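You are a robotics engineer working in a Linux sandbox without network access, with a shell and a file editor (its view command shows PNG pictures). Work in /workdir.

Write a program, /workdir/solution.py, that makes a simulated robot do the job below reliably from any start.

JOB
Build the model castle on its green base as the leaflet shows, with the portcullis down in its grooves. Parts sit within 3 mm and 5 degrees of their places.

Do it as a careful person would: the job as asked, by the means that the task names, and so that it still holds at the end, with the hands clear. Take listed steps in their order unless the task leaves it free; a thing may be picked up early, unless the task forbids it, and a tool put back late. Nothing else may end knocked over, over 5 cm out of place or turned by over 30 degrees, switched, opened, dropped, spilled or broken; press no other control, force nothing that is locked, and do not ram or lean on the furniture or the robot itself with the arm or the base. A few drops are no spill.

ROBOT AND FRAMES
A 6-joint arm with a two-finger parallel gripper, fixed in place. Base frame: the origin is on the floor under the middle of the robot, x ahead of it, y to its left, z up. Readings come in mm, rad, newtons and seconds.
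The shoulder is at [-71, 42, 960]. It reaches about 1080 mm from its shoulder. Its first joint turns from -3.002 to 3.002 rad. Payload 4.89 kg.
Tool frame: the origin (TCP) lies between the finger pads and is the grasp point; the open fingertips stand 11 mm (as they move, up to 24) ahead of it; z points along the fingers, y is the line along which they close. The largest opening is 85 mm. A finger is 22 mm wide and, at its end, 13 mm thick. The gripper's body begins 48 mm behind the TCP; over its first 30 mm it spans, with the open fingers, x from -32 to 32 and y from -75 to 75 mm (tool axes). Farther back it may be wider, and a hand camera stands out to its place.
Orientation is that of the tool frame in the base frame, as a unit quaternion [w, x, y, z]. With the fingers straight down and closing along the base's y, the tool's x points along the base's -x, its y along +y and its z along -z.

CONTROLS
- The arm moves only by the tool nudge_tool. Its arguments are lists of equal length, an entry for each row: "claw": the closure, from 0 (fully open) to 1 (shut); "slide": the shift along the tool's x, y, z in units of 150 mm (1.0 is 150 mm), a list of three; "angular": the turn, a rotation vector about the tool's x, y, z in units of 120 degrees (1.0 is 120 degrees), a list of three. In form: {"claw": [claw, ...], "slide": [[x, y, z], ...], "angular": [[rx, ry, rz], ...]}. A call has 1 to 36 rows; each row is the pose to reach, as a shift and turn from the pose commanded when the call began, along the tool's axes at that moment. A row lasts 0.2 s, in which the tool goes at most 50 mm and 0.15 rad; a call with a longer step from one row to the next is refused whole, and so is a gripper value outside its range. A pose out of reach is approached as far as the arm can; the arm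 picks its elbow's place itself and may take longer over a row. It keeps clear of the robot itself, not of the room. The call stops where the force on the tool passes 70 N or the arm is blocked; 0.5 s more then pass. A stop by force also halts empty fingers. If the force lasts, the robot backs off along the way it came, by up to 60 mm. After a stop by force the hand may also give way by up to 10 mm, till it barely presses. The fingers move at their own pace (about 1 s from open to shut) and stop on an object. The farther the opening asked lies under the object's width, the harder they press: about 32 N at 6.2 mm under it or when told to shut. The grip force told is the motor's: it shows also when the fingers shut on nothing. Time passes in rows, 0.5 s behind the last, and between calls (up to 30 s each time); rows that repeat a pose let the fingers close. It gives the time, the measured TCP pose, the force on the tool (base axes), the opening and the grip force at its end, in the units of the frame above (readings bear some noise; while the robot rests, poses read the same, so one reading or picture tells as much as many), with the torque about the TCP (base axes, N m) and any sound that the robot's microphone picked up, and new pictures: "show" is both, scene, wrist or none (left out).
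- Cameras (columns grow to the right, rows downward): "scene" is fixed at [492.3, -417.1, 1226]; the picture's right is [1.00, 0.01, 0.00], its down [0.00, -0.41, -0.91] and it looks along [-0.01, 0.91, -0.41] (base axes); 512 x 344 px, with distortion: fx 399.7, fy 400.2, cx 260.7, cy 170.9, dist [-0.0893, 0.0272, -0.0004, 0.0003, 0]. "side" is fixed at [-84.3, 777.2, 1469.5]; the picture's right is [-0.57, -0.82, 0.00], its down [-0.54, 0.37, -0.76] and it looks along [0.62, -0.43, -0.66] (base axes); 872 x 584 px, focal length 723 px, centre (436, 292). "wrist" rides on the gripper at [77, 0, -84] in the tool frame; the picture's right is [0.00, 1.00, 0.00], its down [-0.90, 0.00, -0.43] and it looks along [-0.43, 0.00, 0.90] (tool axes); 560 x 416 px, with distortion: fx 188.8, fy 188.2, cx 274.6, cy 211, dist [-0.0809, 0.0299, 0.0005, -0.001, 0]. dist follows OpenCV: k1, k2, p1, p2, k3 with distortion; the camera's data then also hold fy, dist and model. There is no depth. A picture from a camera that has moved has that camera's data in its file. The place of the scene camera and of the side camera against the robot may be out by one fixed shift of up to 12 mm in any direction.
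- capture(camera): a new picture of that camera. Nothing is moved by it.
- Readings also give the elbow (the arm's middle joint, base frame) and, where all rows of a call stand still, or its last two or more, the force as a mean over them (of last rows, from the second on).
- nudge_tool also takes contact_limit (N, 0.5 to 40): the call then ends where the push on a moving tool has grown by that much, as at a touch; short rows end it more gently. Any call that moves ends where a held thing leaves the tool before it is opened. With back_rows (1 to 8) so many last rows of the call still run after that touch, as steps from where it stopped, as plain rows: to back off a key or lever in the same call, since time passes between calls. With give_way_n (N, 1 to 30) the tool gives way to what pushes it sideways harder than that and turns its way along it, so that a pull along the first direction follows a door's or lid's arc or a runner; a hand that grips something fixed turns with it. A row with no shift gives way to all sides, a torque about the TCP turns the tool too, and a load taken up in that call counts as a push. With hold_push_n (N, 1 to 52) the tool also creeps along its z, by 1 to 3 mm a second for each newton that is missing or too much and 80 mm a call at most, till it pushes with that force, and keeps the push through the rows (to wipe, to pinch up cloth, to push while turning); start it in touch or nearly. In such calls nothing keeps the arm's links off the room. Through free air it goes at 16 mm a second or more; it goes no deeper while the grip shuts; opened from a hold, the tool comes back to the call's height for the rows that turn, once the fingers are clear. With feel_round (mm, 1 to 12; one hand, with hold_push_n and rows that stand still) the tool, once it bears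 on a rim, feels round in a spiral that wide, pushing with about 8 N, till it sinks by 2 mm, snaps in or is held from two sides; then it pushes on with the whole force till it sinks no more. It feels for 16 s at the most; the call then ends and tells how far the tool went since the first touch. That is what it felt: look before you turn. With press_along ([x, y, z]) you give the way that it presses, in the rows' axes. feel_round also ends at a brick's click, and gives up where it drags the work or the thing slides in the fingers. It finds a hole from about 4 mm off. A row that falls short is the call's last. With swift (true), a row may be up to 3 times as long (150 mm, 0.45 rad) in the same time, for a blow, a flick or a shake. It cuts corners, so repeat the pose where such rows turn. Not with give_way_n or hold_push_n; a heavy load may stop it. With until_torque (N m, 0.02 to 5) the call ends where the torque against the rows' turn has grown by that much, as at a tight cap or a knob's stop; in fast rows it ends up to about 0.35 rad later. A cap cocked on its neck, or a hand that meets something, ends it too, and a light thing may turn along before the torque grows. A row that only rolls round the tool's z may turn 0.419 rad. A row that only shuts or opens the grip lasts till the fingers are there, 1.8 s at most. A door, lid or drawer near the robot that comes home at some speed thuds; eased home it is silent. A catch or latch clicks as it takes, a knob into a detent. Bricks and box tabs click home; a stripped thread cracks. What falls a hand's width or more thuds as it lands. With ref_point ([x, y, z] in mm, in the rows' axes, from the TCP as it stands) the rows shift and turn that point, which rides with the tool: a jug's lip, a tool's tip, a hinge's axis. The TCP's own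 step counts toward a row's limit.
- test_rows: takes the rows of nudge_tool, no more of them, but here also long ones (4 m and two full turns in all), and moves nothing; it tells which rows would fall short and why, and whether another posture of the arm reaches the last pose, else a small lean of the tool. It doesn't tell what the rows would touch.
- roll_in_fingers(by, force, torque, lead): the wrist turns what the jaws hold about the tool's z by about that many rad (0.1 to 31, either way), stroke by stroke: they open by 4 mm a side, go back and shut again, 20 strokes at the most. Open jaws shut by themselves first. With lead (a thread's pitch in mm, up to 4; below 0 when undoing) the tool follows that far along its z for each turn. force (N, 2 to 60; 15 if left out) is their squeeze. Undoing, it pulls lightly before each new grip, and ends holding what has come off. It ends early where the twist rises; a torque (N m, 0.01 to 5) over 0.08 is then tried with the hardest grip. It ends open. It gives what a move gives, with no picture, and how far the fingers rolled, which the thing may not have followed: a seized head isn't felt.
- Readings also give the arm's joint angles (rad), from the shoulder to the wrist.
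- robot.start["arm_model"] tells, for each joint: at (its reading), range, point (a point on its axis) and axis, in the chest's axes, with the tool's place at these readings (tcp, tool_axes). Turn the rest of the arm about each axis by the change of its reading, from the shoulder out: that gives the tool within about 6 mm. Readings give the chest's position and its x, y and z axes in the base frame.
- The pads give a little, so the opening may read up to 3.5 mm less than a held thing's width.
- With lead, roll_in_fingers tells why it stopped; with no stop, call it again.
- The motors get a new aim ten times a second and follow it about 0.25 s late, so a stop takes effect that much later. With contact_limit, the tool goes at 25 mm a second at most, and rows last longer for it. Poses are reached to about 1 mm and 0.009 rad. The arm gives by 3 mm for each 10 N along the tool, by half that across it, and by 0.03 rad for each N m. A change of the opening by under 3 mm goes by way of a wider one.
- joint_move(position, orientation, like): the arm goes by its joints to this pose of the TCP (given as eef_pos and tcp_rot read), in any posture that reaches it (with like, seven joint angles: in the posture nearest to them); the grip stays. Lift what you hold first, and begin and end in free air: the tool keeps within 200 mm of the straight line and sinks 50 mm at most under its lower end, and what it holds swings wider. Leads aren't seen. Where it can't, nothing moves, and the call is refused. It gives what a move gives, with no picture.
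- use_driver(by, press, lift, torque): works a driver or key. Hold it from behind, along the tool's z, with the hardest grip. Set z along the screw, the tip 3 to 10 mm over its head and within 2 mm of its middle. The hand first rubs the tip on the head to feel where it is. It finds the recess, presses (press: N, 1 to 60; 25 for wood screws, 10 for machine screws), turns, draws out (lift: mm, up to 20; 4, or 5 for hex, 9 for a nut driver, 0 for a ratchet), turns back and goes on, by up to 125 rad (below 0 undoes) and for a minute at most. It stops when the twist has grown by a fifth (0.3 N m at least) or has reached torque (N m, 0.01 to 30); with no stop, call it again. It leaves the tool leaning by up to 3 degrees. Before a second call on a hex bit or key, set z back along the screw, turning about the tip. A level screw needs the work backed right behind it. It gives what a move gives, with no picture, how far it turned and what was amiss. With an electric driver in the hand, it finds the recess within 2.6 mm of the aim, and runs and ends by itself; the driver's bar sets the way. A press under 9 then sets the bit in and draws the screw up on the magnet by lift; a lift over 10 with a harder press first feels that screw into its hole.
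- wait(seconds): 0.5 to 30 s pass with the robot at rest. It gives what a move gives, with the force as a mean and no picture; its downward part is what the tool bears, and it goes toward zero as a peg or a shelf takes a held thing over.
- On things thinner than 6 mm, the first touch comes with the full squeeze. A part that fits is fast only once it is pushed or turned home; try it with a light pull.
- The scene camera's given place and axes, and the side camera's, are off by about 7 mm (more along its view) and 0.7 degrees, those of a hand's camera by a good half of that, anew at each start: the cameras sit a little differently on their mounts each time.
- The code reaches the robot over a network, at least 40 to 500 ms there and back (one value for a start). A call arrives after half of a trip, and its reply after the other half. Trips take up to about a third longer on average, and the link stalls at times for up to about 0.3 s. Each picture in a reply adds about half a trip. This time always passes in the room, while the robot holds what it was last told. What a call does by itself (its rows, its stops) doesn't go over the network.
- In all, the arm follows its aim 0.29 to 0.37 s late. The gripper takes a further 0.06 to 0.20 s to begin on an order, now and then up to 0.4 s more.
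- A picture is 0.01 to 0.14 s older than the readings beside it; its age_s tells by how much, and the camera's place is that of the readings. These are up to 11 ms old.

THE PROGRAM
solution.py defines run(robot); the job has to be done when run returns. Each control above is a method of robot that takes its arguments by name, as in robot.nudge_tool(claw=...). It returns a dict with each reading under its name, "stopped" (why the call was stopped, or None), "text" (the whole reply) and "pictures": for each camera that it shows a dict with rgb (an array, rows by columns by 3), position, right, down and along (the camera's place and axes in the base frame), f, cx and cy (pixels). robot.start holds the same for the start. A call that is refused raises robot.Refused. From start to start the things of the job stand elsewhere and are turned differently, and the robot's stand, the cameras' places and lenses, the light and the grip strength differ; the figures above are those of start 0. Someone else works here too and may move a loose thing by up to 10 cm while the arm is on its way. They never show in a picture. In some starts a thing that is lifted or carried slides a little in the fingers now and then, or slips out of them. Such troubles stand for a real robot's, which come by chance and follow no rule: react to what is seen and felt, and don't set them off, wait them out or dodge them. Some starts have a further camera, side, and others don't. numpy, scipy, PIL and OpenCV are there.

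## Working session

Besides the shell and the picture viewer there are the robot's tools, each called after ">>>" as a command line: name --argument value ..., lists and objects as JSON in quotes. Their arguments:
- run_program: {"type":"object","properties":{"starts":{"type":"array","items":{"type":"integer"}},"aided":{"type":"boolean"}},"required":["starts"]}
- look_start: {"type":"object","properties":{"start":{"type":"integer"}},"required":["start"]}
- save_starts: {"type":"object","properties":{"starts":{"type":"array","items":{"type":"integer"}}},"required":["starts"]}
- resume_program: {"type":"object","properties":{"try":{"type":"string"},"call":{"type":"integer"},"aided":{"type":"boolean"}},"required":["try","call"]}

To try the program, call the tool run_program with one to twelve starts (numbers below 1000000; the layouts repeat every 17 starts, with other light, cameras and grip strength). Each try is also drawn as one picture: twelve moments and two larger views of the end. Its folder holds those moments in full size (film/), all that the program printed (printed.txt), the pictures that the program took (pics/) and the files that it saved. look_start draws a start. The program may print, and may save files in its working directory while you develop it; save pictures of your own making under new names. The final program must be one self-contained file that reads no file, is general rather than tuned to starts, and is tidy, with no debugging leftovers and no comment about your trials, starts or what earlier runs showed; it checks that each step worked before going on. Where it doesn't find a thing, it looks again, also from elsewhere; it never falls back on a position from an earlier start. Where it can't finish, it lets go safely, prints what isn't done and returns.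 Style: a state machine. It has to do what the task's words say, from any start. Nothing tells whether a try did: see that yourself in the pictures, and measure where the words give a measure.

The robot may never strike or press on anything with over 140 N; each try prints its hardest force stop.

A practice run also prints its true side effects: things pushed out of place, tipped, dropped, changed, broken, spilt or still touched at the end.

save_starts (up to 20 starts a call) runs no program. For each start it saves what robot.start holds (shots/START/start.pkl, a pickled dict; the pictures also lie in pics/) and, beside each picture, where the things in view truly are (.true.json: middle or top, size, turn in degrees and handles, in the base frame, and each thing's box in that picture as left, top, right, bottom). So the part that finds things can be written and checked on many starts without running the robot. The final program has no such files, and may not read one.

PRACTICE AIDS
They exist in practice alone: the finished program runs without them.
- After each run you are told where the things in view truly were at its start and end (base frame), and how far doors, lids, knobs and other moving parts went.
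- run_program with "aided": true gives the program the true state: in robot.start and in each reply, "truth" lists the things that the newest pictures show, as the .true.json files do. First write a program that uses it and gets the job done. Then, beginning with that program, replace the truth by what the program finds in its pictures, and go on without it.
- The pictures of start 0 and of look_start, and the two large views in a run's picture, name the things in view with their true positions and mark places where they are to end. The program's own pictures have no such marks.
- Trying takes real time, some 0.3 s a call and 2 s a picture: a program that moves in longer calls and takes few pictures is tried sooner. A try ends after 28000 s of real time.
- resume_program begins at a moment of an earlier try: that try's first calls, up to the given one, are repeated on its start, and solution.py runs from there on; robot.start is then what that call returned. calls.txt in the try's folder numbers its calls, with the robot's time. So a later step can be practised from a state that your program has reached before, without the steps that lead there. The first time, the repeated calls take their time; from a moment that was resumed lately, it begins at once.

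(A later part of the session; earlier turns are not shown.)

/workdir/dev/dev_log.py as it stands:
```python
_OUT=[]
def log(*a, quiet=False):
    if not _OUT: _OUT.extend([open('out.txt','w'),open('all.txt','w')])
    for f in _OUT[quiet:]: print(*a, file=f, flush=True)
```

View /workdir/v/a.png

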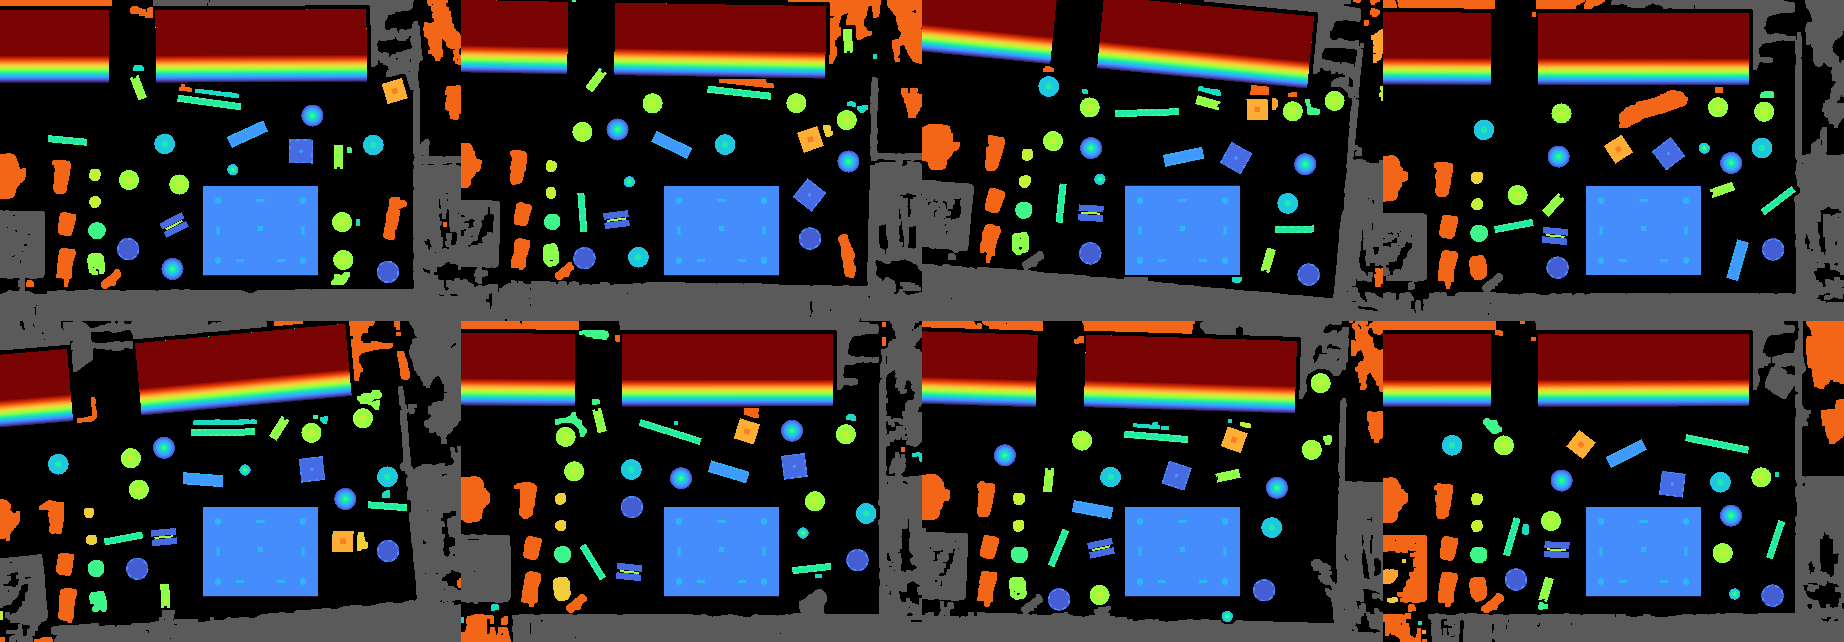

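```bash
cd /workdir/dev; ls -la . src; wc -l src/*; cat build.py; cat src/00_head.py src/10_shapes.py src/20_kit.py
```

```text
.:
total 376
drwxr-xr-x 3 agent agent  4096 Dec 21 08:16 .
drwxr-xr-x 8 agent agent  4096 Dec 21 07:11 ..
-rw-r--r-- 1 agent agent   517 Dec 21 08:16 build.py
-rw-r--r-- 1 agent agent   440 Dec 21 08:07 c_009_18.pkl
-rw-r--r-- 1 agent agent   440 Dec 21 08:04 c_009_19.pkl
-rw-r--r-- 1 agent agent   440 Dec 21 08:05 c_009_23.pkl
-rw-r--r-- 1 agent agent   440 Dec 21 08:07 c_009_24.pkl
-rw-r--r-- 1 agent agent   440 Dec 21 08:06 c_009_25.pkl
-rw-r--r-- 1 agent agent   440 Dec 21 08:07 c_009_29.pkl
-rw-r--r-- 1 agent agent   440 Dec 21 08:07 c_009_31.pkl
-rw-r--r-- 1 agent agent   440 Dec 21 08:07 c_009_32.pkl
-rw-r--r-- 1 agent agent  2225 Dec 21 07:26 cal0.py
-rw-r--r-- 1 agent agent  1886 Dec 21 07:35 cal1.py
-rw-r--r-- 1 agent agent 13386 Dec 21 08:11 cand_18.pkl
-rw-r--r-- 1 agent agent 13386 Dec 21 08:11 cand_19.pkl
-rw-r--r-- 1 agent agent 13386 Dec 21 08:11 cand_23.pkl
-rw-r--r-- 1 agent agent 13386 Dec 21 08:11 cand_24.pkl
-rw-r--r-- 1 agent agent 13386 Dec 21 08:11 cand_25.pkl
-rw-r--r-- 1 agent agent 13386 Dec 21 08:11 cand_29.pkl
-rw-r--r-- 1 agent agent 13386 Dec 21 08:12 cand_31.pkl
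-rw-r--r-- 1 agent agent 13386 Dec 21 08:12 cand_32.pkl
-rw-r--r-- 1 agent agent  1301 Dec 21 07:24 crops.py
-rw-r--r-- 1 agent agent  1845 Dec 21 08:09 dbg.py
-rw-r--r-- 1 agent agent   163 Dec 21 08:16 dev_log.py
-rw-r--r-- 1 agent agent  1396 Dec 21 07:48 e1.py
-rw-r--r-- 1 agent agent  1262 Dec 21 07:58 e2.py
-rw-r--r-- 1 agent agent   524 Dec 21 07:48 e_head.py
-rw-r--r-- 1 agent agent  2534 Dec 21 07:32 exp2_common.py
-rw-r--r-- 1 agent agent  1572 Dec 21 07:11 exp_common.py
-rw-r--r-- 1 agent agent  1455 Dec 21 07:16 leaf.py
-rw-r--r-- 1 agent agent  1663 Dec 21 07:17 leafcmp.py
-rw-r--r-- 1 agent agent 50799 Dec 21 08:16 lib.py
-rw-r--r-- 1 agent agent  2085 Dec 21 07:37 meas.py
-rw-r--r-- 1 agent agent  1607 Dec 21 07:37 meas2.py
-rw-r--r-- 1 agent agent  1348 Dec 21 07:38 meas3.py
-rw-r--r-- 1 agent agent  2637 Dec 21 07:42 poses5.pkl
-rw-r--r-- 1 agent agent   849 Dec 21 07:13 rect.py
-rw-r--r-- 1 agent agent   445 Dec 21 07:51 shw.py
drwxr-xr-x 2 agent agent  4096 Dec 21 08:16 src
-rw-r--r-- 1 agent agent  1200 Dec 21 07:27 t1.py
-rw-r--r-- 1 agent agent   857 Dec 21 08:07 t10.py
-rw-r--r-- 1 agent agent  1669 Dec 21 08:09 t11.py
-rw-r--r-- 1 agent agent  1358 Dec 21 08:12 t12.py
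-rw-r--r-- 1 agent agent   959 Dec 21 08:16 t13.py
-rw-r--r-- 1 agent agent   820 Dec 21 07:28 t2.py
-rw-r--r-- 1 agent agent  1449 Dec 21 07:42 t3.py
-rw-r--r-- 1 agent agent  1958 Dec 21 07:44 t4.py
-rw-r--r-- 1 agent agent  1983 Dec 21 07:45 t4b.py
-rw-r--r-- 1 agent agent   728 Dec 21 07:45 t5.py
-rw-r--r-- 1 agent agent  1218 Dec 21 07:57 t6.py
-rw-r--r-- 1 agent agent   909 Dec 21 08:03 t7.py
-rw-r--r-- 1 agent agent   404 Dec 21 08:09 t8.py
-rw-r--r-- 1 agent agent   735 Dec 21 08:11 t9.py
-rw-r--r-- 1 agent agent   714 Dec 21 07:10 util.py
-rw-r--r-- 1 agent agent   184 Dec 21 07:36 x5.npy
-rw-r--r-- 1 agent agent   184 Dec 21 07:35 x6_0.npy
-rw-r--r-- 1 agent agent   184 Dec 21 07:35 x6_2.npy
-rw-r--r-- 1 agent agent   184 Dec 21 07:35 x6_6.npy

src:
total 76
drwxr-xr-x 2 agent agent 4096 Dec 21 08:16 .
drwxr-xr-x 3 agent agent 4096 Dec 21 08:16 ..
-rw-r--r-- 1 agent agent 1981 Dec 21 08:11 00_head.py
-rw-r--r-- 1 agent agent 7547 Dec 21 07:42 10_shapes.py
-rw-r--r-- 1 agent agent 4536 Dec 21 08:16 20_kit.py
-rw-r--r-- 1 agent agent 7248 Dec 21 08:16 30_view.py
-rw-r--r-- 1 agent agent 4411 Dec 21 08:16 35_chart.py
-rw-r--r-- 1 agent agent 4651 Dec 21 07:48 40_arm.py
-rw-r--r-- 1 agent agent 4779 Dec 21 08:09 45_hand.py
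-rw-r--r-- 1 agent agent 4080 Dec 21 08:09 50_base.py
-rw-r--r-- 1 agent agent 8189 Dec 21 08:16 55_find.py
-rw-r--r-- 1 agent agent 3213 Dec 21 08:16 60_scene.py
   78 src/00_head.py
  142 src/10_shapes.py
   83 src/20_kit.py
  154 src/30_view.py
   82 src/35_chart.py
  103 src/40_arm.py
   84 src/45_hand.py
   71 src/50_base.py
  139 src/55_find.py
   66 src/60_scene.py
 1002 total
import glob,sys,re
src=''.join(open(f).read() for f in sorted(glob.glob('/workdir/dev/src/*.py')))
lg=open('/workdir/dev/dev_log.py').read()
open('/workdir/dev/lib.py','w').write(src+'\n'+lg)
if sys.argv[1:]==['final']:
    out=''.join(l for l in src.splitlines(True) if not re.match(r'\s*log\(',l))
    open('/workdir/solution.py','w').write(out.rstrip()+'\n')
elif len(sys.argv)>1:
    extra=''.join(open(f).read() for f in sys.argv[1:] if f!='-')
    open('/workdir/solution.py','w').write(src+'\n'+lg+'\n'+extra)
"""Builds the model castle on its green base, step by step as the leaflet shows.

The hand camera is calibrated on the base, every part is found by fitting its 3D model to the
edges in several pictures, and a state machine then fetches, seats and checks the parts in turn.
Lengths are in mm, angles in rad, forces in N; poses are 4 x 4 matrices in the robot's base frame.
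"""
import math
from dataclasses import dataclass, field

import cv2
import numpy as np
from scipy.fft import fft2, ifft2, next_fast_len
from scipy.spatial.transform import Rotation

UP = np.array([0.0, 0.0, 1.0])
DEG = math.pi / 180


# ---------------------------------------------------------------- geometry

def unit(v):
    return v / np.maximum(np.linalg.norm(v, axis=-1, keepdims=True), 1e-9)


def wrap(angle, period=2 * math.pi):
    return (angle + period / 2) % period - period / 2


def rotation(vector):
    return Rotation.from_rotvec(vector).as_matrix()


def rotation_vector(matrix):
    return Rotation.from_matrix(matrix).as_rotvec()


def pose(position=(0, 0, 0), axes=np.eye(3)):
    result = np.eye(4)
    result[:3, :3], result[:3, 3] = axes, position
    return result


def upright(x, y, z, yaw=0.0):
    return pose((x, y, z), rotation(UP * yaw))


def inverse(p):
    return pose(-p[:3, :3].T @ p[:3, 3], p[:3, :3].T)


def apply(p, points):
    return np.asarray(points, float) @ p[:3, :3].T + p[:3, 3]


def shifted(p, shift):
    return pose(p[:3, 3] + shift, p[:3, :3])


def turned(p, vector, about):
    """The pose p after a turn by a rotation vector about a point."""
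    turn = rotation(vector)
    return pose(turn @ (p[:3, 3] - about) + about, turn @ p[:3, :3])


def heading(p):
    return math.atan2(p[1, 0], p[0, 0])


def tilt(p):
    """The angle between the z axis of p and the upward vertical."""
    return math.acos(np.clip(p[2, 2], -1, 1))


def gap(p, q):
    """The level distance between two poses."""
    return float(np.linalg.norm(p[:2, 3] - q[:2, 3]))


# ---------------------------------------------------------------- solid models

class Solid:
    """A convex prism or frustum, given by its lower and upper outline (counter-clockwise)."""

    def __init__(self, lower, upper, side, cap, is_round=False):
        self.lower, self.upper, self.side, self.cap, self.is_round = lower, upper, side, cap, is_round
        normals = unit(np.cross(np.roll(lower, -1, 0) - lower, upper - lower))
        offsets = np.r_[(normals * lower).sum(1), upper[0, 2], -lower[0, 2]]
        self.planes = np.c_[np.vstack([normals, UP, -UP]), -offsets]
        self.corners = np.vstack([lower, upper])
        self.is_detail = np.ptp(self.corners, axis=0).max() < 16


def box(length, width, z0, z1, x=0.0, y=0.0, yaw=0.0, taper=0.0, side="stone", cap="pale"):
    def outline(z, inset):
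        signs = np.array([[-1, -1, 0], [1, -1, 0], [1, 1, 0], [-1, 1, 0]])
        return apply(upright(x, y, z, yaw), signs * [length / 2 - inset, width / 2 - inset, 0])
    return Solid(outline(z0, 0), outline(z1, taper), side, cap)


def drum(r0, r1, z0, z1, x=0.0, y=0.0, side="stone", cap="pale"):
    count = 24 if r0 > 9 else 12
    angles = np.arange(count) * 2 * math.pi / count
    ring = np.c_[np.cos(angles), np.sin(angles), np.zeros(count)] * (1 + 3.3 / count ** 2)
    return Solid(ring * r0 + [x, y, z0], ring * r1 + [x, y, z1], side, cap, is_round=True)


def plane_table(solids):
    """The solids' planes, grouped into arrays (solids, planes, 4) by their number."""
    counts = sorted({len(s.planes) for s in solids})
    return [np.array([s.planes for s in solids if len(s.planes) == n], np.float32) for n in counts]


def clearance(table, points):
    """How far each point lies outside the solids (negative inside; a lower bound near corners)."""
    points = np.c_[points, np.ones(len(points))].astype(np.float32).T
    return np.min([(group @ points).max(1).min(0) for group in table], axis=0)


def hidden(table, points, eye):
    """Whether the solids block the line of sight from each point to the eye."""
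    start = np.c_[points, np.ones(len(points))].astype(np.float32).T
    blocked = np.zeros(len(points), bool)
    for group in table:
        near = group @ start + 0.12
        far = (group @ np.r_[eye, 1].astype(np.float32))[..., None] + 0.12
        cut = near / np.where(np.abs(near - far) < 1e-6, 1e-6, near - far)
        enter = np.where(near > 0, np.where(far > 0, 2, cut), 0).max(1)
        leave = np.where(far > 0, cut, 1).min(1)
        blocked |= (enter < leave).any(0)
    return blocked


def along_line(a, b, spacing):
    """Evenly spaced points between a and b, their direction, and the length each stands for."""
    length = np.linalg.norm(b - a)
    count = max(1, round(length / spacing))
    points = a + np.outer((np.arange(count) + 0.5) / count, b - a)
    return points, np.tile(unit(b - a), (count, 1)), np.full(count, length / count)


class Shape:
    """A rigid thing made of solids; its origin is the middle of its foot.

    turn is the smallest turn about z that leaves it as it was (0 for a round thing), and lines
    are painted edges.
    """

    def __init__(self, name, solids, turn=math.pi, lines=(), spacing=2.0):
        self.name, self.solids, self.turn, self.spacing = name, solids, turn, spacing
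        self.table = plane_table(solids)
        self.hull = plane_table([s for s in solids if not s.is_detail] or solids)
        self.corners = np.vstack([s.corners for s in solids])
        self.height = self.corners[:, 2].max()
        self.radius = np.linalg.norm(self.corners[:, :2], axis=1).max()
        self.middle = UP * self.height / 2
        self.reach = np.linalg.norm(self.corners - self.middle, axis=1).max()
        self.creases = self._creases(lines)
        self.skin, self.skin_normal, self.skin_material = self._skin()

    def _creases(self, lines):
        """Points, directions and weights along the edges where the surface really bends."""
        pieces = []
        for s in self.solids:
            ends = [(ring[i - 1], ring[i]) for ring in (s.lower, s.upper) for i in range(len(ring))]
            ends += [] if s.is_round else list(zip(s.lower, s.upper))
            for a, b in ends:
                points, ways, lengths = along_line(a, b, self.spacing)
                pieces.append((points, ways, lengths * (0.5 if s.is_detail else 1.0)))
        points, ways, weights = map(np.concatenate, zip(*pieces))
        first = unit(np.cross(ways, [0.31, 0.57, 0.76]))
        second = np.cross(ways, first)
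        inside = np.mean([clearance(self.table, points + 0.35 * (first * math.cos(a) + second * math.sin(a))) < 0
                          for a in np.arange(16) * math.pi / 8], axis=0)
        bends = (np.abs(inside - 0.5) > 0.1) & (inside < 0.9)
        pieces = [(points[bends], ways[bends], weights[bends])]
        pieces += [along_line(np.array(a, float), np.array(b, float), self.spacing) for a, b in lines]
        return tuple(map(np.concatenate, zip(*pieces)))

    def _skin(self):
        """Points spread over the outer surface, with their normals and materials."""
        pieces, step = [], 2 * self.spacing
        for s in self.solids:
            for i in range(len(s.lower)):
                for low, high in zip(*(self._across(ring[i - 1], ring[i], s.lower, i) for ring in (s.lower, s.upper))):
                    pieces.append((along_line(low, high, step)[0], s.planes[(i - 1) % len(s.lower), :3], s.side))
            for ring, normal, material in ((s.upper, UP, s.cap), (s.lower, -UP, s.side)):
                low, high = ring.min(0), ring.max(0)
                grid = np.array([(x, y, low[2]) for x in along_line(low, high * [1, 0, 0] + low * [0, 1, 1], step)[0][:, 0]
                                 for y in along_line(low, high * [0, 1, 0] + low * [1, 0, 1], step)[0][:, 1]])
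                pieces.append((grid[clearance([s.planes[None]], grid) < 0.01], normal, material))
        points = np.vstack([p for p, _, _ in pieces])
        normals = np.vstack([np.tile(n, (len(p), 1)) for p, n, _ in pieces])
        materials = np.concatenate([np.full(len(p), m, "U8") for p, _, m in pieces])
        outer = clearance(self.table, points + 0.2 * normals) > 0
        return points[outer], normals[outer], materials[outer]

    def _across(self, a, b, lower, i):
        count = max(1, round(np.linalg.norm(lower[i] - lower[i - 1]) / (2 * self.spacing)))
        return a + np.outer((np.arange(count) + 0.5) / count, b - a)

    def edges(self, eye):
        """The edges seen from an eye (in the shape's frame), with the outlines of round solids."""
        pieces = [self.creases]
        for s in self.solids:
            if not s.is_round or s.is_detail:
                continue
            low, high = s.lower.mean(0), s.upper.mean(0)
            r0, r1 = (np.linalg.norm(ring[0] - ring.mean(0)) * 0.9943 for ring in (s.lower, s.upper))
            off = eye - low
            cosine = (r0 + (r1 - r0) * off[2] / (high - low)[2]) / max(np.linalg.norm(off[:2]), 1e-6)
            if abs(cosine) < 1:
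                for sign in (-1, 1):
                    angle = math.atan2(off[1], off[0]) + sign * math.acos(cosine)
                    out = np.array([math.cos(angle), math.sin(angle), 0])
                    pieces.append(along_line(low + r0 * out, high + r1 * out, self.spacing))
        points, ways, weights = map(np.concatenate, zip(*pieces))
        seen = ~hidden(self.table, points + 0.3 * unit(eye - points), eye)
        return points[seen], ways[seen], weights[seen]


# ---------------------------------------------------------------- the kit

def merlons(xs, ys, z, yaw=0.0):
    return [box(7, 3, z, z + 6, x, y, yaw) for x in xs for y in ys]


def round_peg(z, x=0.0, y=0.0):
    return drum(7, 6, z, z + 7, x, y, side="pale")


def flat_peg(length, width, z, x=0.0, y=0.0, yaw=0.0):
    return box(length, width, z, z + 7, x, y, yaw, taper=0.8, side="pale")


def wall(name, length, count):
    return Shape(name, [box(length, 14, 0, 36)] + merlons(np.linspace(-1, 1, count) * (length / 2 - 4), (-5.5, 5.5), 36))


PLATE = 18.0  # height of the base's plate
YARD = [(-16, -89), (-16, -60), (-85, -60), (-85, 60), (85, 60), (85, -60), (16, -60), (16, -89)]
BASE = Shape("base", [box(230, 180, 0, PLATE, side="dark", cap="lawn"), flat_peg(12, 12, PLATE, 0, 4),
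                      flat_peg(17, 7, PLATE, 0, 60)]
             + [round_peg(PLATE, x, y) for x in (-85, 85) for y in (-60, 60)]
             + [flat_peg(17, 7, PLATE, x, -60) for x in (-41.5, 41.5)]
             + [flat_peg(7, 17, PLATE, x, 0) for x in (-85, 85)],
             turn=2 * math.pi, spacing=2.5,
             lines=[((*a, PLATE), (*b, PLATE)) for a, b in zip(YARD, YARD[1:])])
KEEP = Shape("keep", [box(42, 42, 0, 70, cap="slate"), flat_peg(12, 12, 70)], turn=math.pi / 2)
TALL_DRUM = Shape("tall drum", [drum(20, 20, 0, 50), round_peg(50)], turn=0)
SHORT_DRUM = Shape("short drum", [drum(20, 20, 0, 22), drum(20.6, 20.6, 22, 26.5, side="red", cap="red"),
                                  drum(19.6, 19.6, 26.5, 28, side="pale"), round_peg(28)], turn=0)
LONG_WALL = wall("long wall", 128, 11)
SHORT_WALL = wall("short wall", 78, 6)
PIER = Shape("gate pier", [box(44, 18, 0, 48, 2, cap="slate"), flat_peg(8, 8, 48, -10)]
             + [box(4, 6, 0, 48, -22, y, side="pale") for y in (-6, 6)] + merlons((8.5, 20.5), (-7.5, 7.5), 48),
             turn=2 * math.pi)
PORTCULLIS = Shape("portcullis", [box(38, 4, 0, 50, side="dark", cap="dark")])
HOLDER = Shape("portcullis holder", [box(50, 13, 0, 13, 0, y, side="wood", cap="wood") for y in (-9.5, 9.5)])
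PORTCULLIS_IN_HOLDER = Shape("portcullis in its holder", PORTCULLIS.solids + HOLDER.solids)
LINTEL = Shape("lintel", [box(80, 24, 0, 20)] + merlons(np.linspace(-36, 36, 7), (-10.5, 10.5), 20))
BATTLEMENT = Shape("battlement", [drum(22, 22.5, 0, 11, cap="brown")]
                   + [box(3, 8.5, 11, 19, 20.3 * math.cos(a), 20.3 * math.sin(a), a) for a in np.arange(8) * math.pi / 4],
                   turn=math.pi / 4)
CONE = Shape("cone roof", [drum(19.5, 21, 0, 9, side="dark", cap="red"), drum(22, 0.5, 9, 43, side="red", cap="red")], turn=0)
ROOF = Shape("keep roof", [box(48, 48, 0, 13), drum(4, 3, 13, 20, side="pale")]
             + merlons((-20.5, -6.8, 6.8, 20.5), (-22.5, 22.5), 13) + merlons((-22.5, 22.5), (-7, 7), 13, math.pi / 2),
             turn=math.pi / 2)
TURRET = Shape("turret", [drum(10.8, 10.8, 0, 24.5), drum(11.2, 0.5, 24.5, 43, side="blue", cap="blue"),
                          drum(1.2, 1.5, 43, 49, side="gold", cap="gold")], turn=0)
LEAFLET = Shape("leaflet", [Solid(np.array([(-422.0, 0, 0), (0, 0, 0), (0, 145, 0), (-422, 145, 0)]),
                                  np.array([(-422.0, 140, 263), (0, 140, 263), (0, 145, 263), (-422, 145, 263)]), "pale", "pale")],
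                spacing=10)


@dataclass(eq=False)
class Slot:
    """A part's place on the base. It sinks in by depth, and is kept aside by via till it is that low."""
    shape: Shape
    seat: np.ndarray
    via: tuple = (0, 0)
    depth: float = 7.0
    part: "Thing" = None


def castle_plan():
    """The places of all parts, in the leaflet's order; the gate faces the base's -y."""
    def at(x, y, z, yaw=0):
        return upright(x, y, PLATE + z, yaw * DEG)
    sides = (-1, 1)
    return [Slot(KEEP, at(0, 4, 0)),
            *[Slot(TALL_DRUM, at(85 * side, y, 0)) for y in (60, -60) for side in sides],
            Slot(LONG_WALL, at(0, 60, 0), via=(0, 16)),
            *[Slot(SHORT_WALL, at(85 * side, 0, 0, 90), via=(16 * side, 0)) for side in sides],
            *[Slot(PIER, at(40 * side, -60, 0, 90 - 90 * side), via=(-3.5 * side, 0)) for side in sides],
            Slot(PORTCULLIS, at(0, -60, 0), depth=48),
            Slot(LINTEL, at(0, -60, 48)),
            *[Slot(BATTLEMENT, at(85 * side, -60, 50)) for side in sides],
            *[Slot(SHORT_DRUM, at(85 * side, 60, 50)) for side in sides],
            *[Slot(CONE, at(85 * side, 60, 78)) for side in sides],
            Slot(ROOF, at(0, 4, 70)),
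            Slot(TURRET, at(0, 4, 83))]
```

```bash
cd /workdir/dev; cat src/30_view.py src/35_chart.py src/40_arm.py
```

```text
# ---------------------------------------------------------------- pictures

def sample(image, pixels):
    """The image's values at pixels of any array shape (..., 2)."""
    flat = np.asarray(pixels, np.float32).reshape(-1, 2)
    rows = np.vstack([flat, np.zeros((-len(flat) % 256 or 256, 2), np.float32)]).reshape(-1, 256, 2)
    values = cv2.remap(image, rows, None, cv2.INTER_LINEAR, borderMode=cv2.BORDER_REPLICATE)
    return values.reshape(-1, *image.shape[2:])[:len(flat)].reshape(pixels.shape[:-1] + image.shape[2:])


def blur(image, sigma):
    return cv2.GaussianBlur(image, (0, 0), sigma)


class View:
    """A picture with its camera. Its tones are log brightness, red over green, and green over blue."""

    def __init__(self, picture):
        axes = Rotation.from_matrix(np.array([picture[k] for k in ("right", "down", "along")], float).T).as_matrix()
        self.pose, self.tool = pose(picture["position"], axes), None
        self.focal = np.array([picture["f"], picture.get("fy", picture["f"])])
        self.centre = np.array([picture["cx"], picture["cy"]])
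        self.matrix = np.array([[self.focal[0], 0, self.centre[0]], [0, self.focal[1], self.centre[1]], [0, 0, 1]])
        self.distortion = np.array(picture.get("dist", np.zeros(5)), float)
        red, green, blue = np.log(np.asarray(picture["rgb"], np.float32) + 12).transpose(2, 0, 1)
        self.tones = np.dstack([(red + green + blue) / 3, 2.5 * (red - green), 2 * (green - blue)])
        self.size = np.array(red.shape[::-1])
        self.clear = np.ones(red.shape, np.float32)  # 0 where the hand is in the way

    @property
    def eye(self):
        return self.pose[:3, 3]

    def project(self, points):
        local = (points - self.eye) @ self.pose[:3, :3]
        depth = np.maximum(local[..., 2], 1e-3)
        x, y = np.clip(local[..., 0] / depth, -4, 4), np.clip(local[..., 1] / depth, -4, 4)
        k1, k2, p1, p2, _ = self.distortion
        r2 = x * x + y * y
        scale = 1 + r2 * (k1 + k2 * r2)
        return np.stack([x * scale + 2 * p1 * x * y + p2 * (r2 + 2 * x * x),
                         y * scale + 2 * p2 * x * y + p1 * (r2 + 2 * y * y)], -1) * self.focal + self.centre

    def shows(self, pixels):
        """Whether the pixels are inside the picture and not behind the hand."""
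        inside = ((pixels > 3) & (pixels < self.size - 4)).all(-1)
        return inside & (sample(self.clear, pixels) > 0.99)

    def slopes(self, points):
        """The pixels of the points, and how they move for each mm along x, y and z: (n, 2), (n, 2, 3)."""
        pixels = self.project(points)
        return pixels, np.stack([self.project(points + 0.1 * axis) - pixels for axis in np.eye(3)], -1) * 10


# ---------------------------------------------------------------- fitting models to pictures

@dataclass(eq=False)
class Thing:
    """A shape at a pose."""
    shape: Shape
    pose: np.ndarray

    @property
    def middle(self):
        return apply(self.pose, self.shape.middle)

    @property
    def corners(self):
        return apply(self.pose, self.shape.corners)

    @property
    def skin(self):
        return apply(self.pose, self.shape.skin)


def in_sight(view, points, others):
    """Whether the view shows each point, past the hand and the other things."""
    seen = view.shows(view.project(points))
    if not seen.any():
        return seen
    middle = points[seen].mean(0)
    spread, way = np.linalg.norm(points[seen] - middle, axis=1).max(), unit(view.eye - middle)
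    for other in others:
        off = other.middle - middle
        if np.linalg.norm(off - way * max(off @ way, 0)) < spread + other.shape.reach and seen.any():
            back = inverse(other.pose)
            seen[seen] = ~hidden(other.shape.table, apply(back, points[seen]), apply(back, view.eye))
    return seen


OFFSETS = np.arange(-6, 6.01, 0.5)  # pixels across an edge at which its strength is taken


def edge_profiles(thing, view, others):
    """For each visible edge point: its place, its pixel's motion across the edge, its weight and profile."""
    points, ways, weights = thing.shape.edges(apply(inverse(thing.pose), view.eye))
    points, ways = apply(thing.pose, points), ways @ thing.pose[:3, :3].T
    seen = in_sight(view, points, others)
    points, ways, weights = points[seen], ways[seen], weights[seen]
    pixels, slopes = view.slopes(points)
    tangents = np.einsum("nij,nj->ni", slopes, ways)
    weights = weights * np.linalg.norm(tangents, axis=1)
    tangents = unit(tangents)
    normals = tangents[:, ::-1] * [1, -1]
    steps = np.arange(OFFSETS[0] - 1.5, OFFSETS[-1] + 1.51, 0.5)
    line = pixels[:, None] + normals[:, None] * steps[:, None]
    tones = sum(sample(view.tones, line + tangents[:, None] * k) for k in (-1.5, 0, 1.5)) / 3
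    rise = (tones[:, 6:] - tones[:, :-6] + 2 * (tones[:, 5:-1] - tones[:, 1:-5]) + 2 * (tones[:, 4:-2] - tones[:, 2:-4])) / 5
    return points, np.einsum("ni,nij->nj", normals, slopes), weights, (rise ** 2).sum(-1)


ON_TABLE = np.array([20, 20, 0, 0, 0, 0.3])  # freedom (mm, rad) along and about x, y, z of a standing thing


def fit(thing, views, others=(), freedom=ON_TABLE, frame=np.eye(3), widths=(2.5, 1.5, 0.9), riders=()):
    """Moves the thing till its edges lie on those in the views; returns how well they then agree (0 to 1).

    freedom gives the expected size of the shift along, and the turn about, the axes of frame.
    riders are things that move with it.
    """
    total, agreement, group = np.zeros(6), 0.0, [thing, *riders]
    for width in widths:
        parts = [edge_profiles(one, view, [o for o in [*group, *others] if o is not one]) for view in views for one in group]
        if sum(part[2].sum() for part in parts) < 25:
            return 0.0
        points, slopes, weights, strength = map(np.concatenate, zip(*parts))
        middle = thing.middle
        jacobian = np.c_[slopes @ frame, np.cross(points - middle, slopes) @ frame] * freedom
        evidence = (strength / (strength.mean(1, keepdims=True) + 0.04 ** 2)) ** 1.5
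        step = np.zeros(6)
        for _ in range(14):
            miss = OFFSETS - (jacobian @ step)[:, None]
            share = evidence * np.exp(-0.5 * (miss / width) ** 2)
            share /= share.sum(1, keepdims=True) + 2.5 * width
            trust = share.sum(1) * weights / 4
            pull = (share * miss).sum(1) * weights / 4
            step += 1.6 * np.linalg.solve((jacobian.T * trust) @ jacobian + np.eye(6), jacobian.T @ pull - total - step)
        total += step
        for one in group:
            one.pose = shifted(turned(one.pose, frame @ (step * freedom)[3:], middle), frame @ (step * freedom)[:3])
        agreement = float(trust.sum() * 4 / weights.sum())
    return agreement


def best_fit(thing, starts, views, others=(), **options):
    """Fits the thing from each starting pose and keeps the best; the first start wins a near tie."""
    trials = [Thing(thing.shape, start) for start in starts]
    others = [o for o in others if o is not thing]
    scores = [fit(trial, views, others, **options) for trial in trials]
    best = int(np.argmax(scores)) if max(scores) > scores[0] + 0.01 else 0
    thing.pose = trials[best].pose
    return scores[best]


# ---------------------------------------------------------------- charts of the table

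class Chart:
    """A level grid over the table, laid out along the axes of a frame; pictures are mapped onto it."""

    def __init__(self, frame, low, high, step):
        self.step = step
        self.origin = frame @ upright(*low, 0)
        self.size = tuple(int((b - a) / step) + 1 for a, b in zip(low, high))

    def places(self, cells, height=0.0):
        cells = np.asarray(cells, float)
        return apply(self.origin, np.concatenate([cells * self.step, cells[..., :1] * 0 + np.expand_dims(height, -1)], -1))

    def cells(self, points):
        return apply(inverse(self.origin), points)[..., :2] / self.step

    def all_cells(self):
        return np.dstack(np.meshgrid(np.arange(self.size[0]), np.arange(self.size[1])))

    def flatten(self, view, image, height):
        """An image of the view mapped onto the level at this height, and where the view shows that level."""
        plane = inverse(view.pose) @ self.origin @ upright(0, 0, height)
        homography = plane[:3, [0, 1, 3]] * [self.step, self.step, 1]
        pixels = cv2.initUndistortRectifyMap(view.matrix, view.distortion, np.linalg.inv(homography), np.eye(3),
                                             self.size, cv2.CV_32FC2)[0]
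        shown = cv2.remap(view.clear, pixels, None, cv2.INTER_NEAREST)
        shown *= np.add.outer(np.arange(self.size[1]) * homography[2, 1], np.arange(self.size[0]) * homography[2, 0]) \
            > 20 - homography[2, 2]
        return cv2.remap(image, pixels, None, cv2.INTER_LINEAR, borderMode=cv2.BORDER_REPLICATE), shown


def relief(chart, things):
    """The height of the things over each cell of the chart."""
    heights = np.zeros(chart.size[::-1], np.float32)
    for thing in things:
        cells = chart.cells(thing.corners)
        (left, top), (right, bottom) = (np.clip(c, 0, chart.size).astype(int) for c in (cells.min(0), cells.max(0) + 2))
        x, y = np.meshgrid(np.arange(left, right) * chart.step, np.arange(top, bottom) * chart.step)
        for solid in thing.shape.solids if x.size else ():
            a, b, c, d = (solid.planes @ inverse(thing.pose) @ chart.origin).T[..., None, None]
            c = np.where(np.abs(c) < 1e-4, 1e-4, c)
            z = -(a * x + b * y + d) / c
            upper, lower = np.where(c > 0, z, 1e6).min(0), np.where(c < 0, z, -1e6).max(0)
            heights[top:bottom, left:right] = np.maximum(heights[top:bottom, left:right], np.where(upper >= lower, upper, 0))
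    return heights


def distance_to(mask, chart):
    """How far each cell of the chart is from the mask."""
    return cv2.distanceTransform(np.uint8(~mask), cv2.DIST_L2, 5) * chart.step


def edge_plane(chart, views, height):
    """The edges on which the views agree at one height: a vector at twice the angle of each edge's normal."""
    total = np.zeros((*chart.size[::-1], 3), np.float32)
    for view in views:
        tones, shown = chart.flatten(view, view.tones, height)
        left, top, width, depth = cv2.boundingRect(shown.astype(np.uint8))
        if min(width, depth) < 8:
            continue
        crop = np.s_[top:top + depth, left:left + width]
        dx, dy = (cv2.Sobel(tones[crop], -1, *order, scale=1 / 8) for order in ((1, 0), (0, 1)))
        xx, yy, xy = (cv2.transform(a * b, np.ones((1, 3))) for a, b in ((dx, dx), (dy, dy), (dx, dy)))
        energy = xx + yy
        column, row = chart.cells(view.eye)
        aside = np.add.outer((np.arange(top, top + depth, dtype=np.float32) - np.float32(row)) ** 2,
                             (np.arange(left, left + width, dtype=np.float32) - np.float32(column)) ** 2)
        above = float(max(view.eye[2] - chart.origin[2, 3] - height, 30) / chart.step)
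        weight = shown[crop] / (1 + (aside / above ** 2) ** 2)
        scale = weight / (0.6 * energy + 0.6 * cv2.blur(energy, (7, 7)) + 0.022 ** 2)
        total[crop] += cv2.merge([(xx - yy) * scale, 2 * xy * scale, weight])
    return total[..., :2] / (total[..., 2:] + 0.5)


def filled_plane(chart, views, height):
    """How surely the level at this height is taken up: few of the views see bare table through it."""
    maps = [chart.flatten(view, view.free, height) for view in views]
    bare = sum(free * shown for free, shown in maps) / (sum(shown for _, shown in maps) + 0.5)
    return np.clip(1.25 - 2.5 * bare, 0, 1)


# ---------------------------------------------------------------- the arm

FIRST_AXIS = np.array([60.0, 0.0, 960.0])  # where the arm's first two axes meet
WRIST_TO_TCP, WRIST_LINK, WRIST_ASIDE = 242.0, 100.0, 133.3
MAX_STRETCH, MAX_ROLL = 800.0, 2.92
FULL_OPENING = 85.0


def downward(position, yaw, lean=(0, 0, 0)):
    """The tool's pose with its fingers down and its x axis along yaw, leaned by a rotation vector."""
    c, s = math.cos(yaw), math.sin(yaw)
    return pose(position, rotation(lean) @ np.array([[c, s, 0], [s, -c, 0], [0, 0, -1]]))


def yaw_and_lean(tool):
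    axis = np.cross(-UP, tool[:3, 2])
    lean = unit(axis) * math.atan2(np.linalg.norm(axis), -tool[2, 2])
    ahead = rotation(-lean) @ tool[:3, 0]
    return math.atan2(ahead[1], ahead[0]), lean


def posture(tool):
    """The arm's stretch, the angles of its first and last joints, and its wrist's two bends."""
    wrist = tool[:3, 3] - WRIST_TO_TCP * tool[:3, 2] - FIRST_AXIS
    swing = math.atan2(wrist[1], wrist[0]) - math.asin(min(1.0, WRIST_ASIDE / math.hypot(*wrist[:2])))
    outward = np.array([math.cos(swing), math.sin(swing), 0])
    link = unit(np.cross(tool[:3, 2], np.cross(UP, outward)))
    bend = wrist - WRIST_LINK * link
    roll = math.atan2(link @ tool[:3, 1], -link @ tool[:3, 0])
    return math.hypot(bend @ outward, bend[2]), swing, roll, FIRST_AXIS + np.array([wrist, bend])


def reachable(tool):
    stretch, _, roll, _ = posture(tool)
    return 250 < stretch < MAX_STRETCH and abs(roll) < MAX_ROLL


def between(start, end, stride=45.0):
    """Poses from start to end, a row apart; the hand turns the way that its last joint allows."""
    (yaw, lean), (end_yaw, end_lean) = yaw_and_lean(start), yaw_and_lean(end)
    (_, swing, roll, _), (_, end_swing, end_roll, _) = posture(start), posture(end)
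    turn = (end_swing - end_roll) - (swing - roll)
    turn += wrap(end_yaw - yaw - turn)
    shift = end[:3, 3] - start[:3, 3]
    count = max(1, math.ceil(np.linalg.norm(shift) / stride), math.ceil(math.hypot(turn, *(end_lean - lean)) / 0.135))
    return [downward(start[:3, 3] + shift * t, yaw + turn * t, lean + (end_lean - lean) * t)
            for t in np.arange(1, count + 1) / count]


def angle_between(p, q):
    return float(np.linalg.norm(rotation_vector(p[:3, :3].T @ q[:3, :3])))


class Arm:
    """The arm and its gripper. Moves are reckoned from the measured pose, so errors don't add up."""

    def __init__(self, robot):
        self.robot, self.claw = robot, 0.0
        self.note(robot.start)

    def note(self, reply):
        w, x, y, z = reply["tcp_rot"]
        self.pose = pose(reply["eef_pos"], Rotation.from_quat([x, y, z, w]).as_matrix())
        self.force, self.opening, self.reply = np.array(reply["ft_force"]), reply["grip_width"], reply
        self.stopped = reply["stopped"]

    def send(self, poses, **options):
        """One call that takes the tool through these poses; turns finer than the readings are left out."""
        steps = [inverse(self.pose) @ p for p in poses]
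        turns = np.array([rotation_vector(step[:3, :3]) for step in steps])
        turns *= np.abs(turns).max() > 0.22 * DEG
        self.note(self.robot.nudge_tool(claw=[self.claw] * len(steps), slide=[(s[:3, 3] / 150).tolist() for s in steps],
                                        angular=(turns / (120 * DEG)).tolist(), **{"show": "none", **options}))

    def move(self, *goals, stride=45.0, rest=0, **options):
        """Goes through the goals in straight lines, and returns whether nothing stopped it."""
        poses = [self.pose]
        for goal in goals:
            poses += between(poses[-1], goal, stride)
        poses = poses[1:] + poses[-1:] * rest
        while poses:
            count = next((i for i, p in enumerate(poses) if i == 34 or angle_between(self.pose, p) > 2.8), len(poses))
            if count < len(poses) and len(poses) - count <= rest:
                count -= 2
            self.send(poses[:count], **{**options, **({"show": "none"} if count < len(poses) else {})})
            poses = poses[count:]
            if self.stopped:
                return False
        return True

    def settle(self, goal, within=0.6, tries=5):
        """Creeps up on the goal in free air."""
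        for _ in range(tries):
            miss = goal[:3, 3] - self.pose[:3, 3]
            if np.linalg.norm(miss * [1, 1, 0.4]) < within and angle_between(goal, self.pose) < 0.35 * DEG:
                break
            self.move(shifted(goal, -0.2 * miss))

    def set_opening(self, width):
        self.claw = float(np.clip(1 - width / FULL_OPENING, 0, 1))
        self.send([self.pose] * 2)
```

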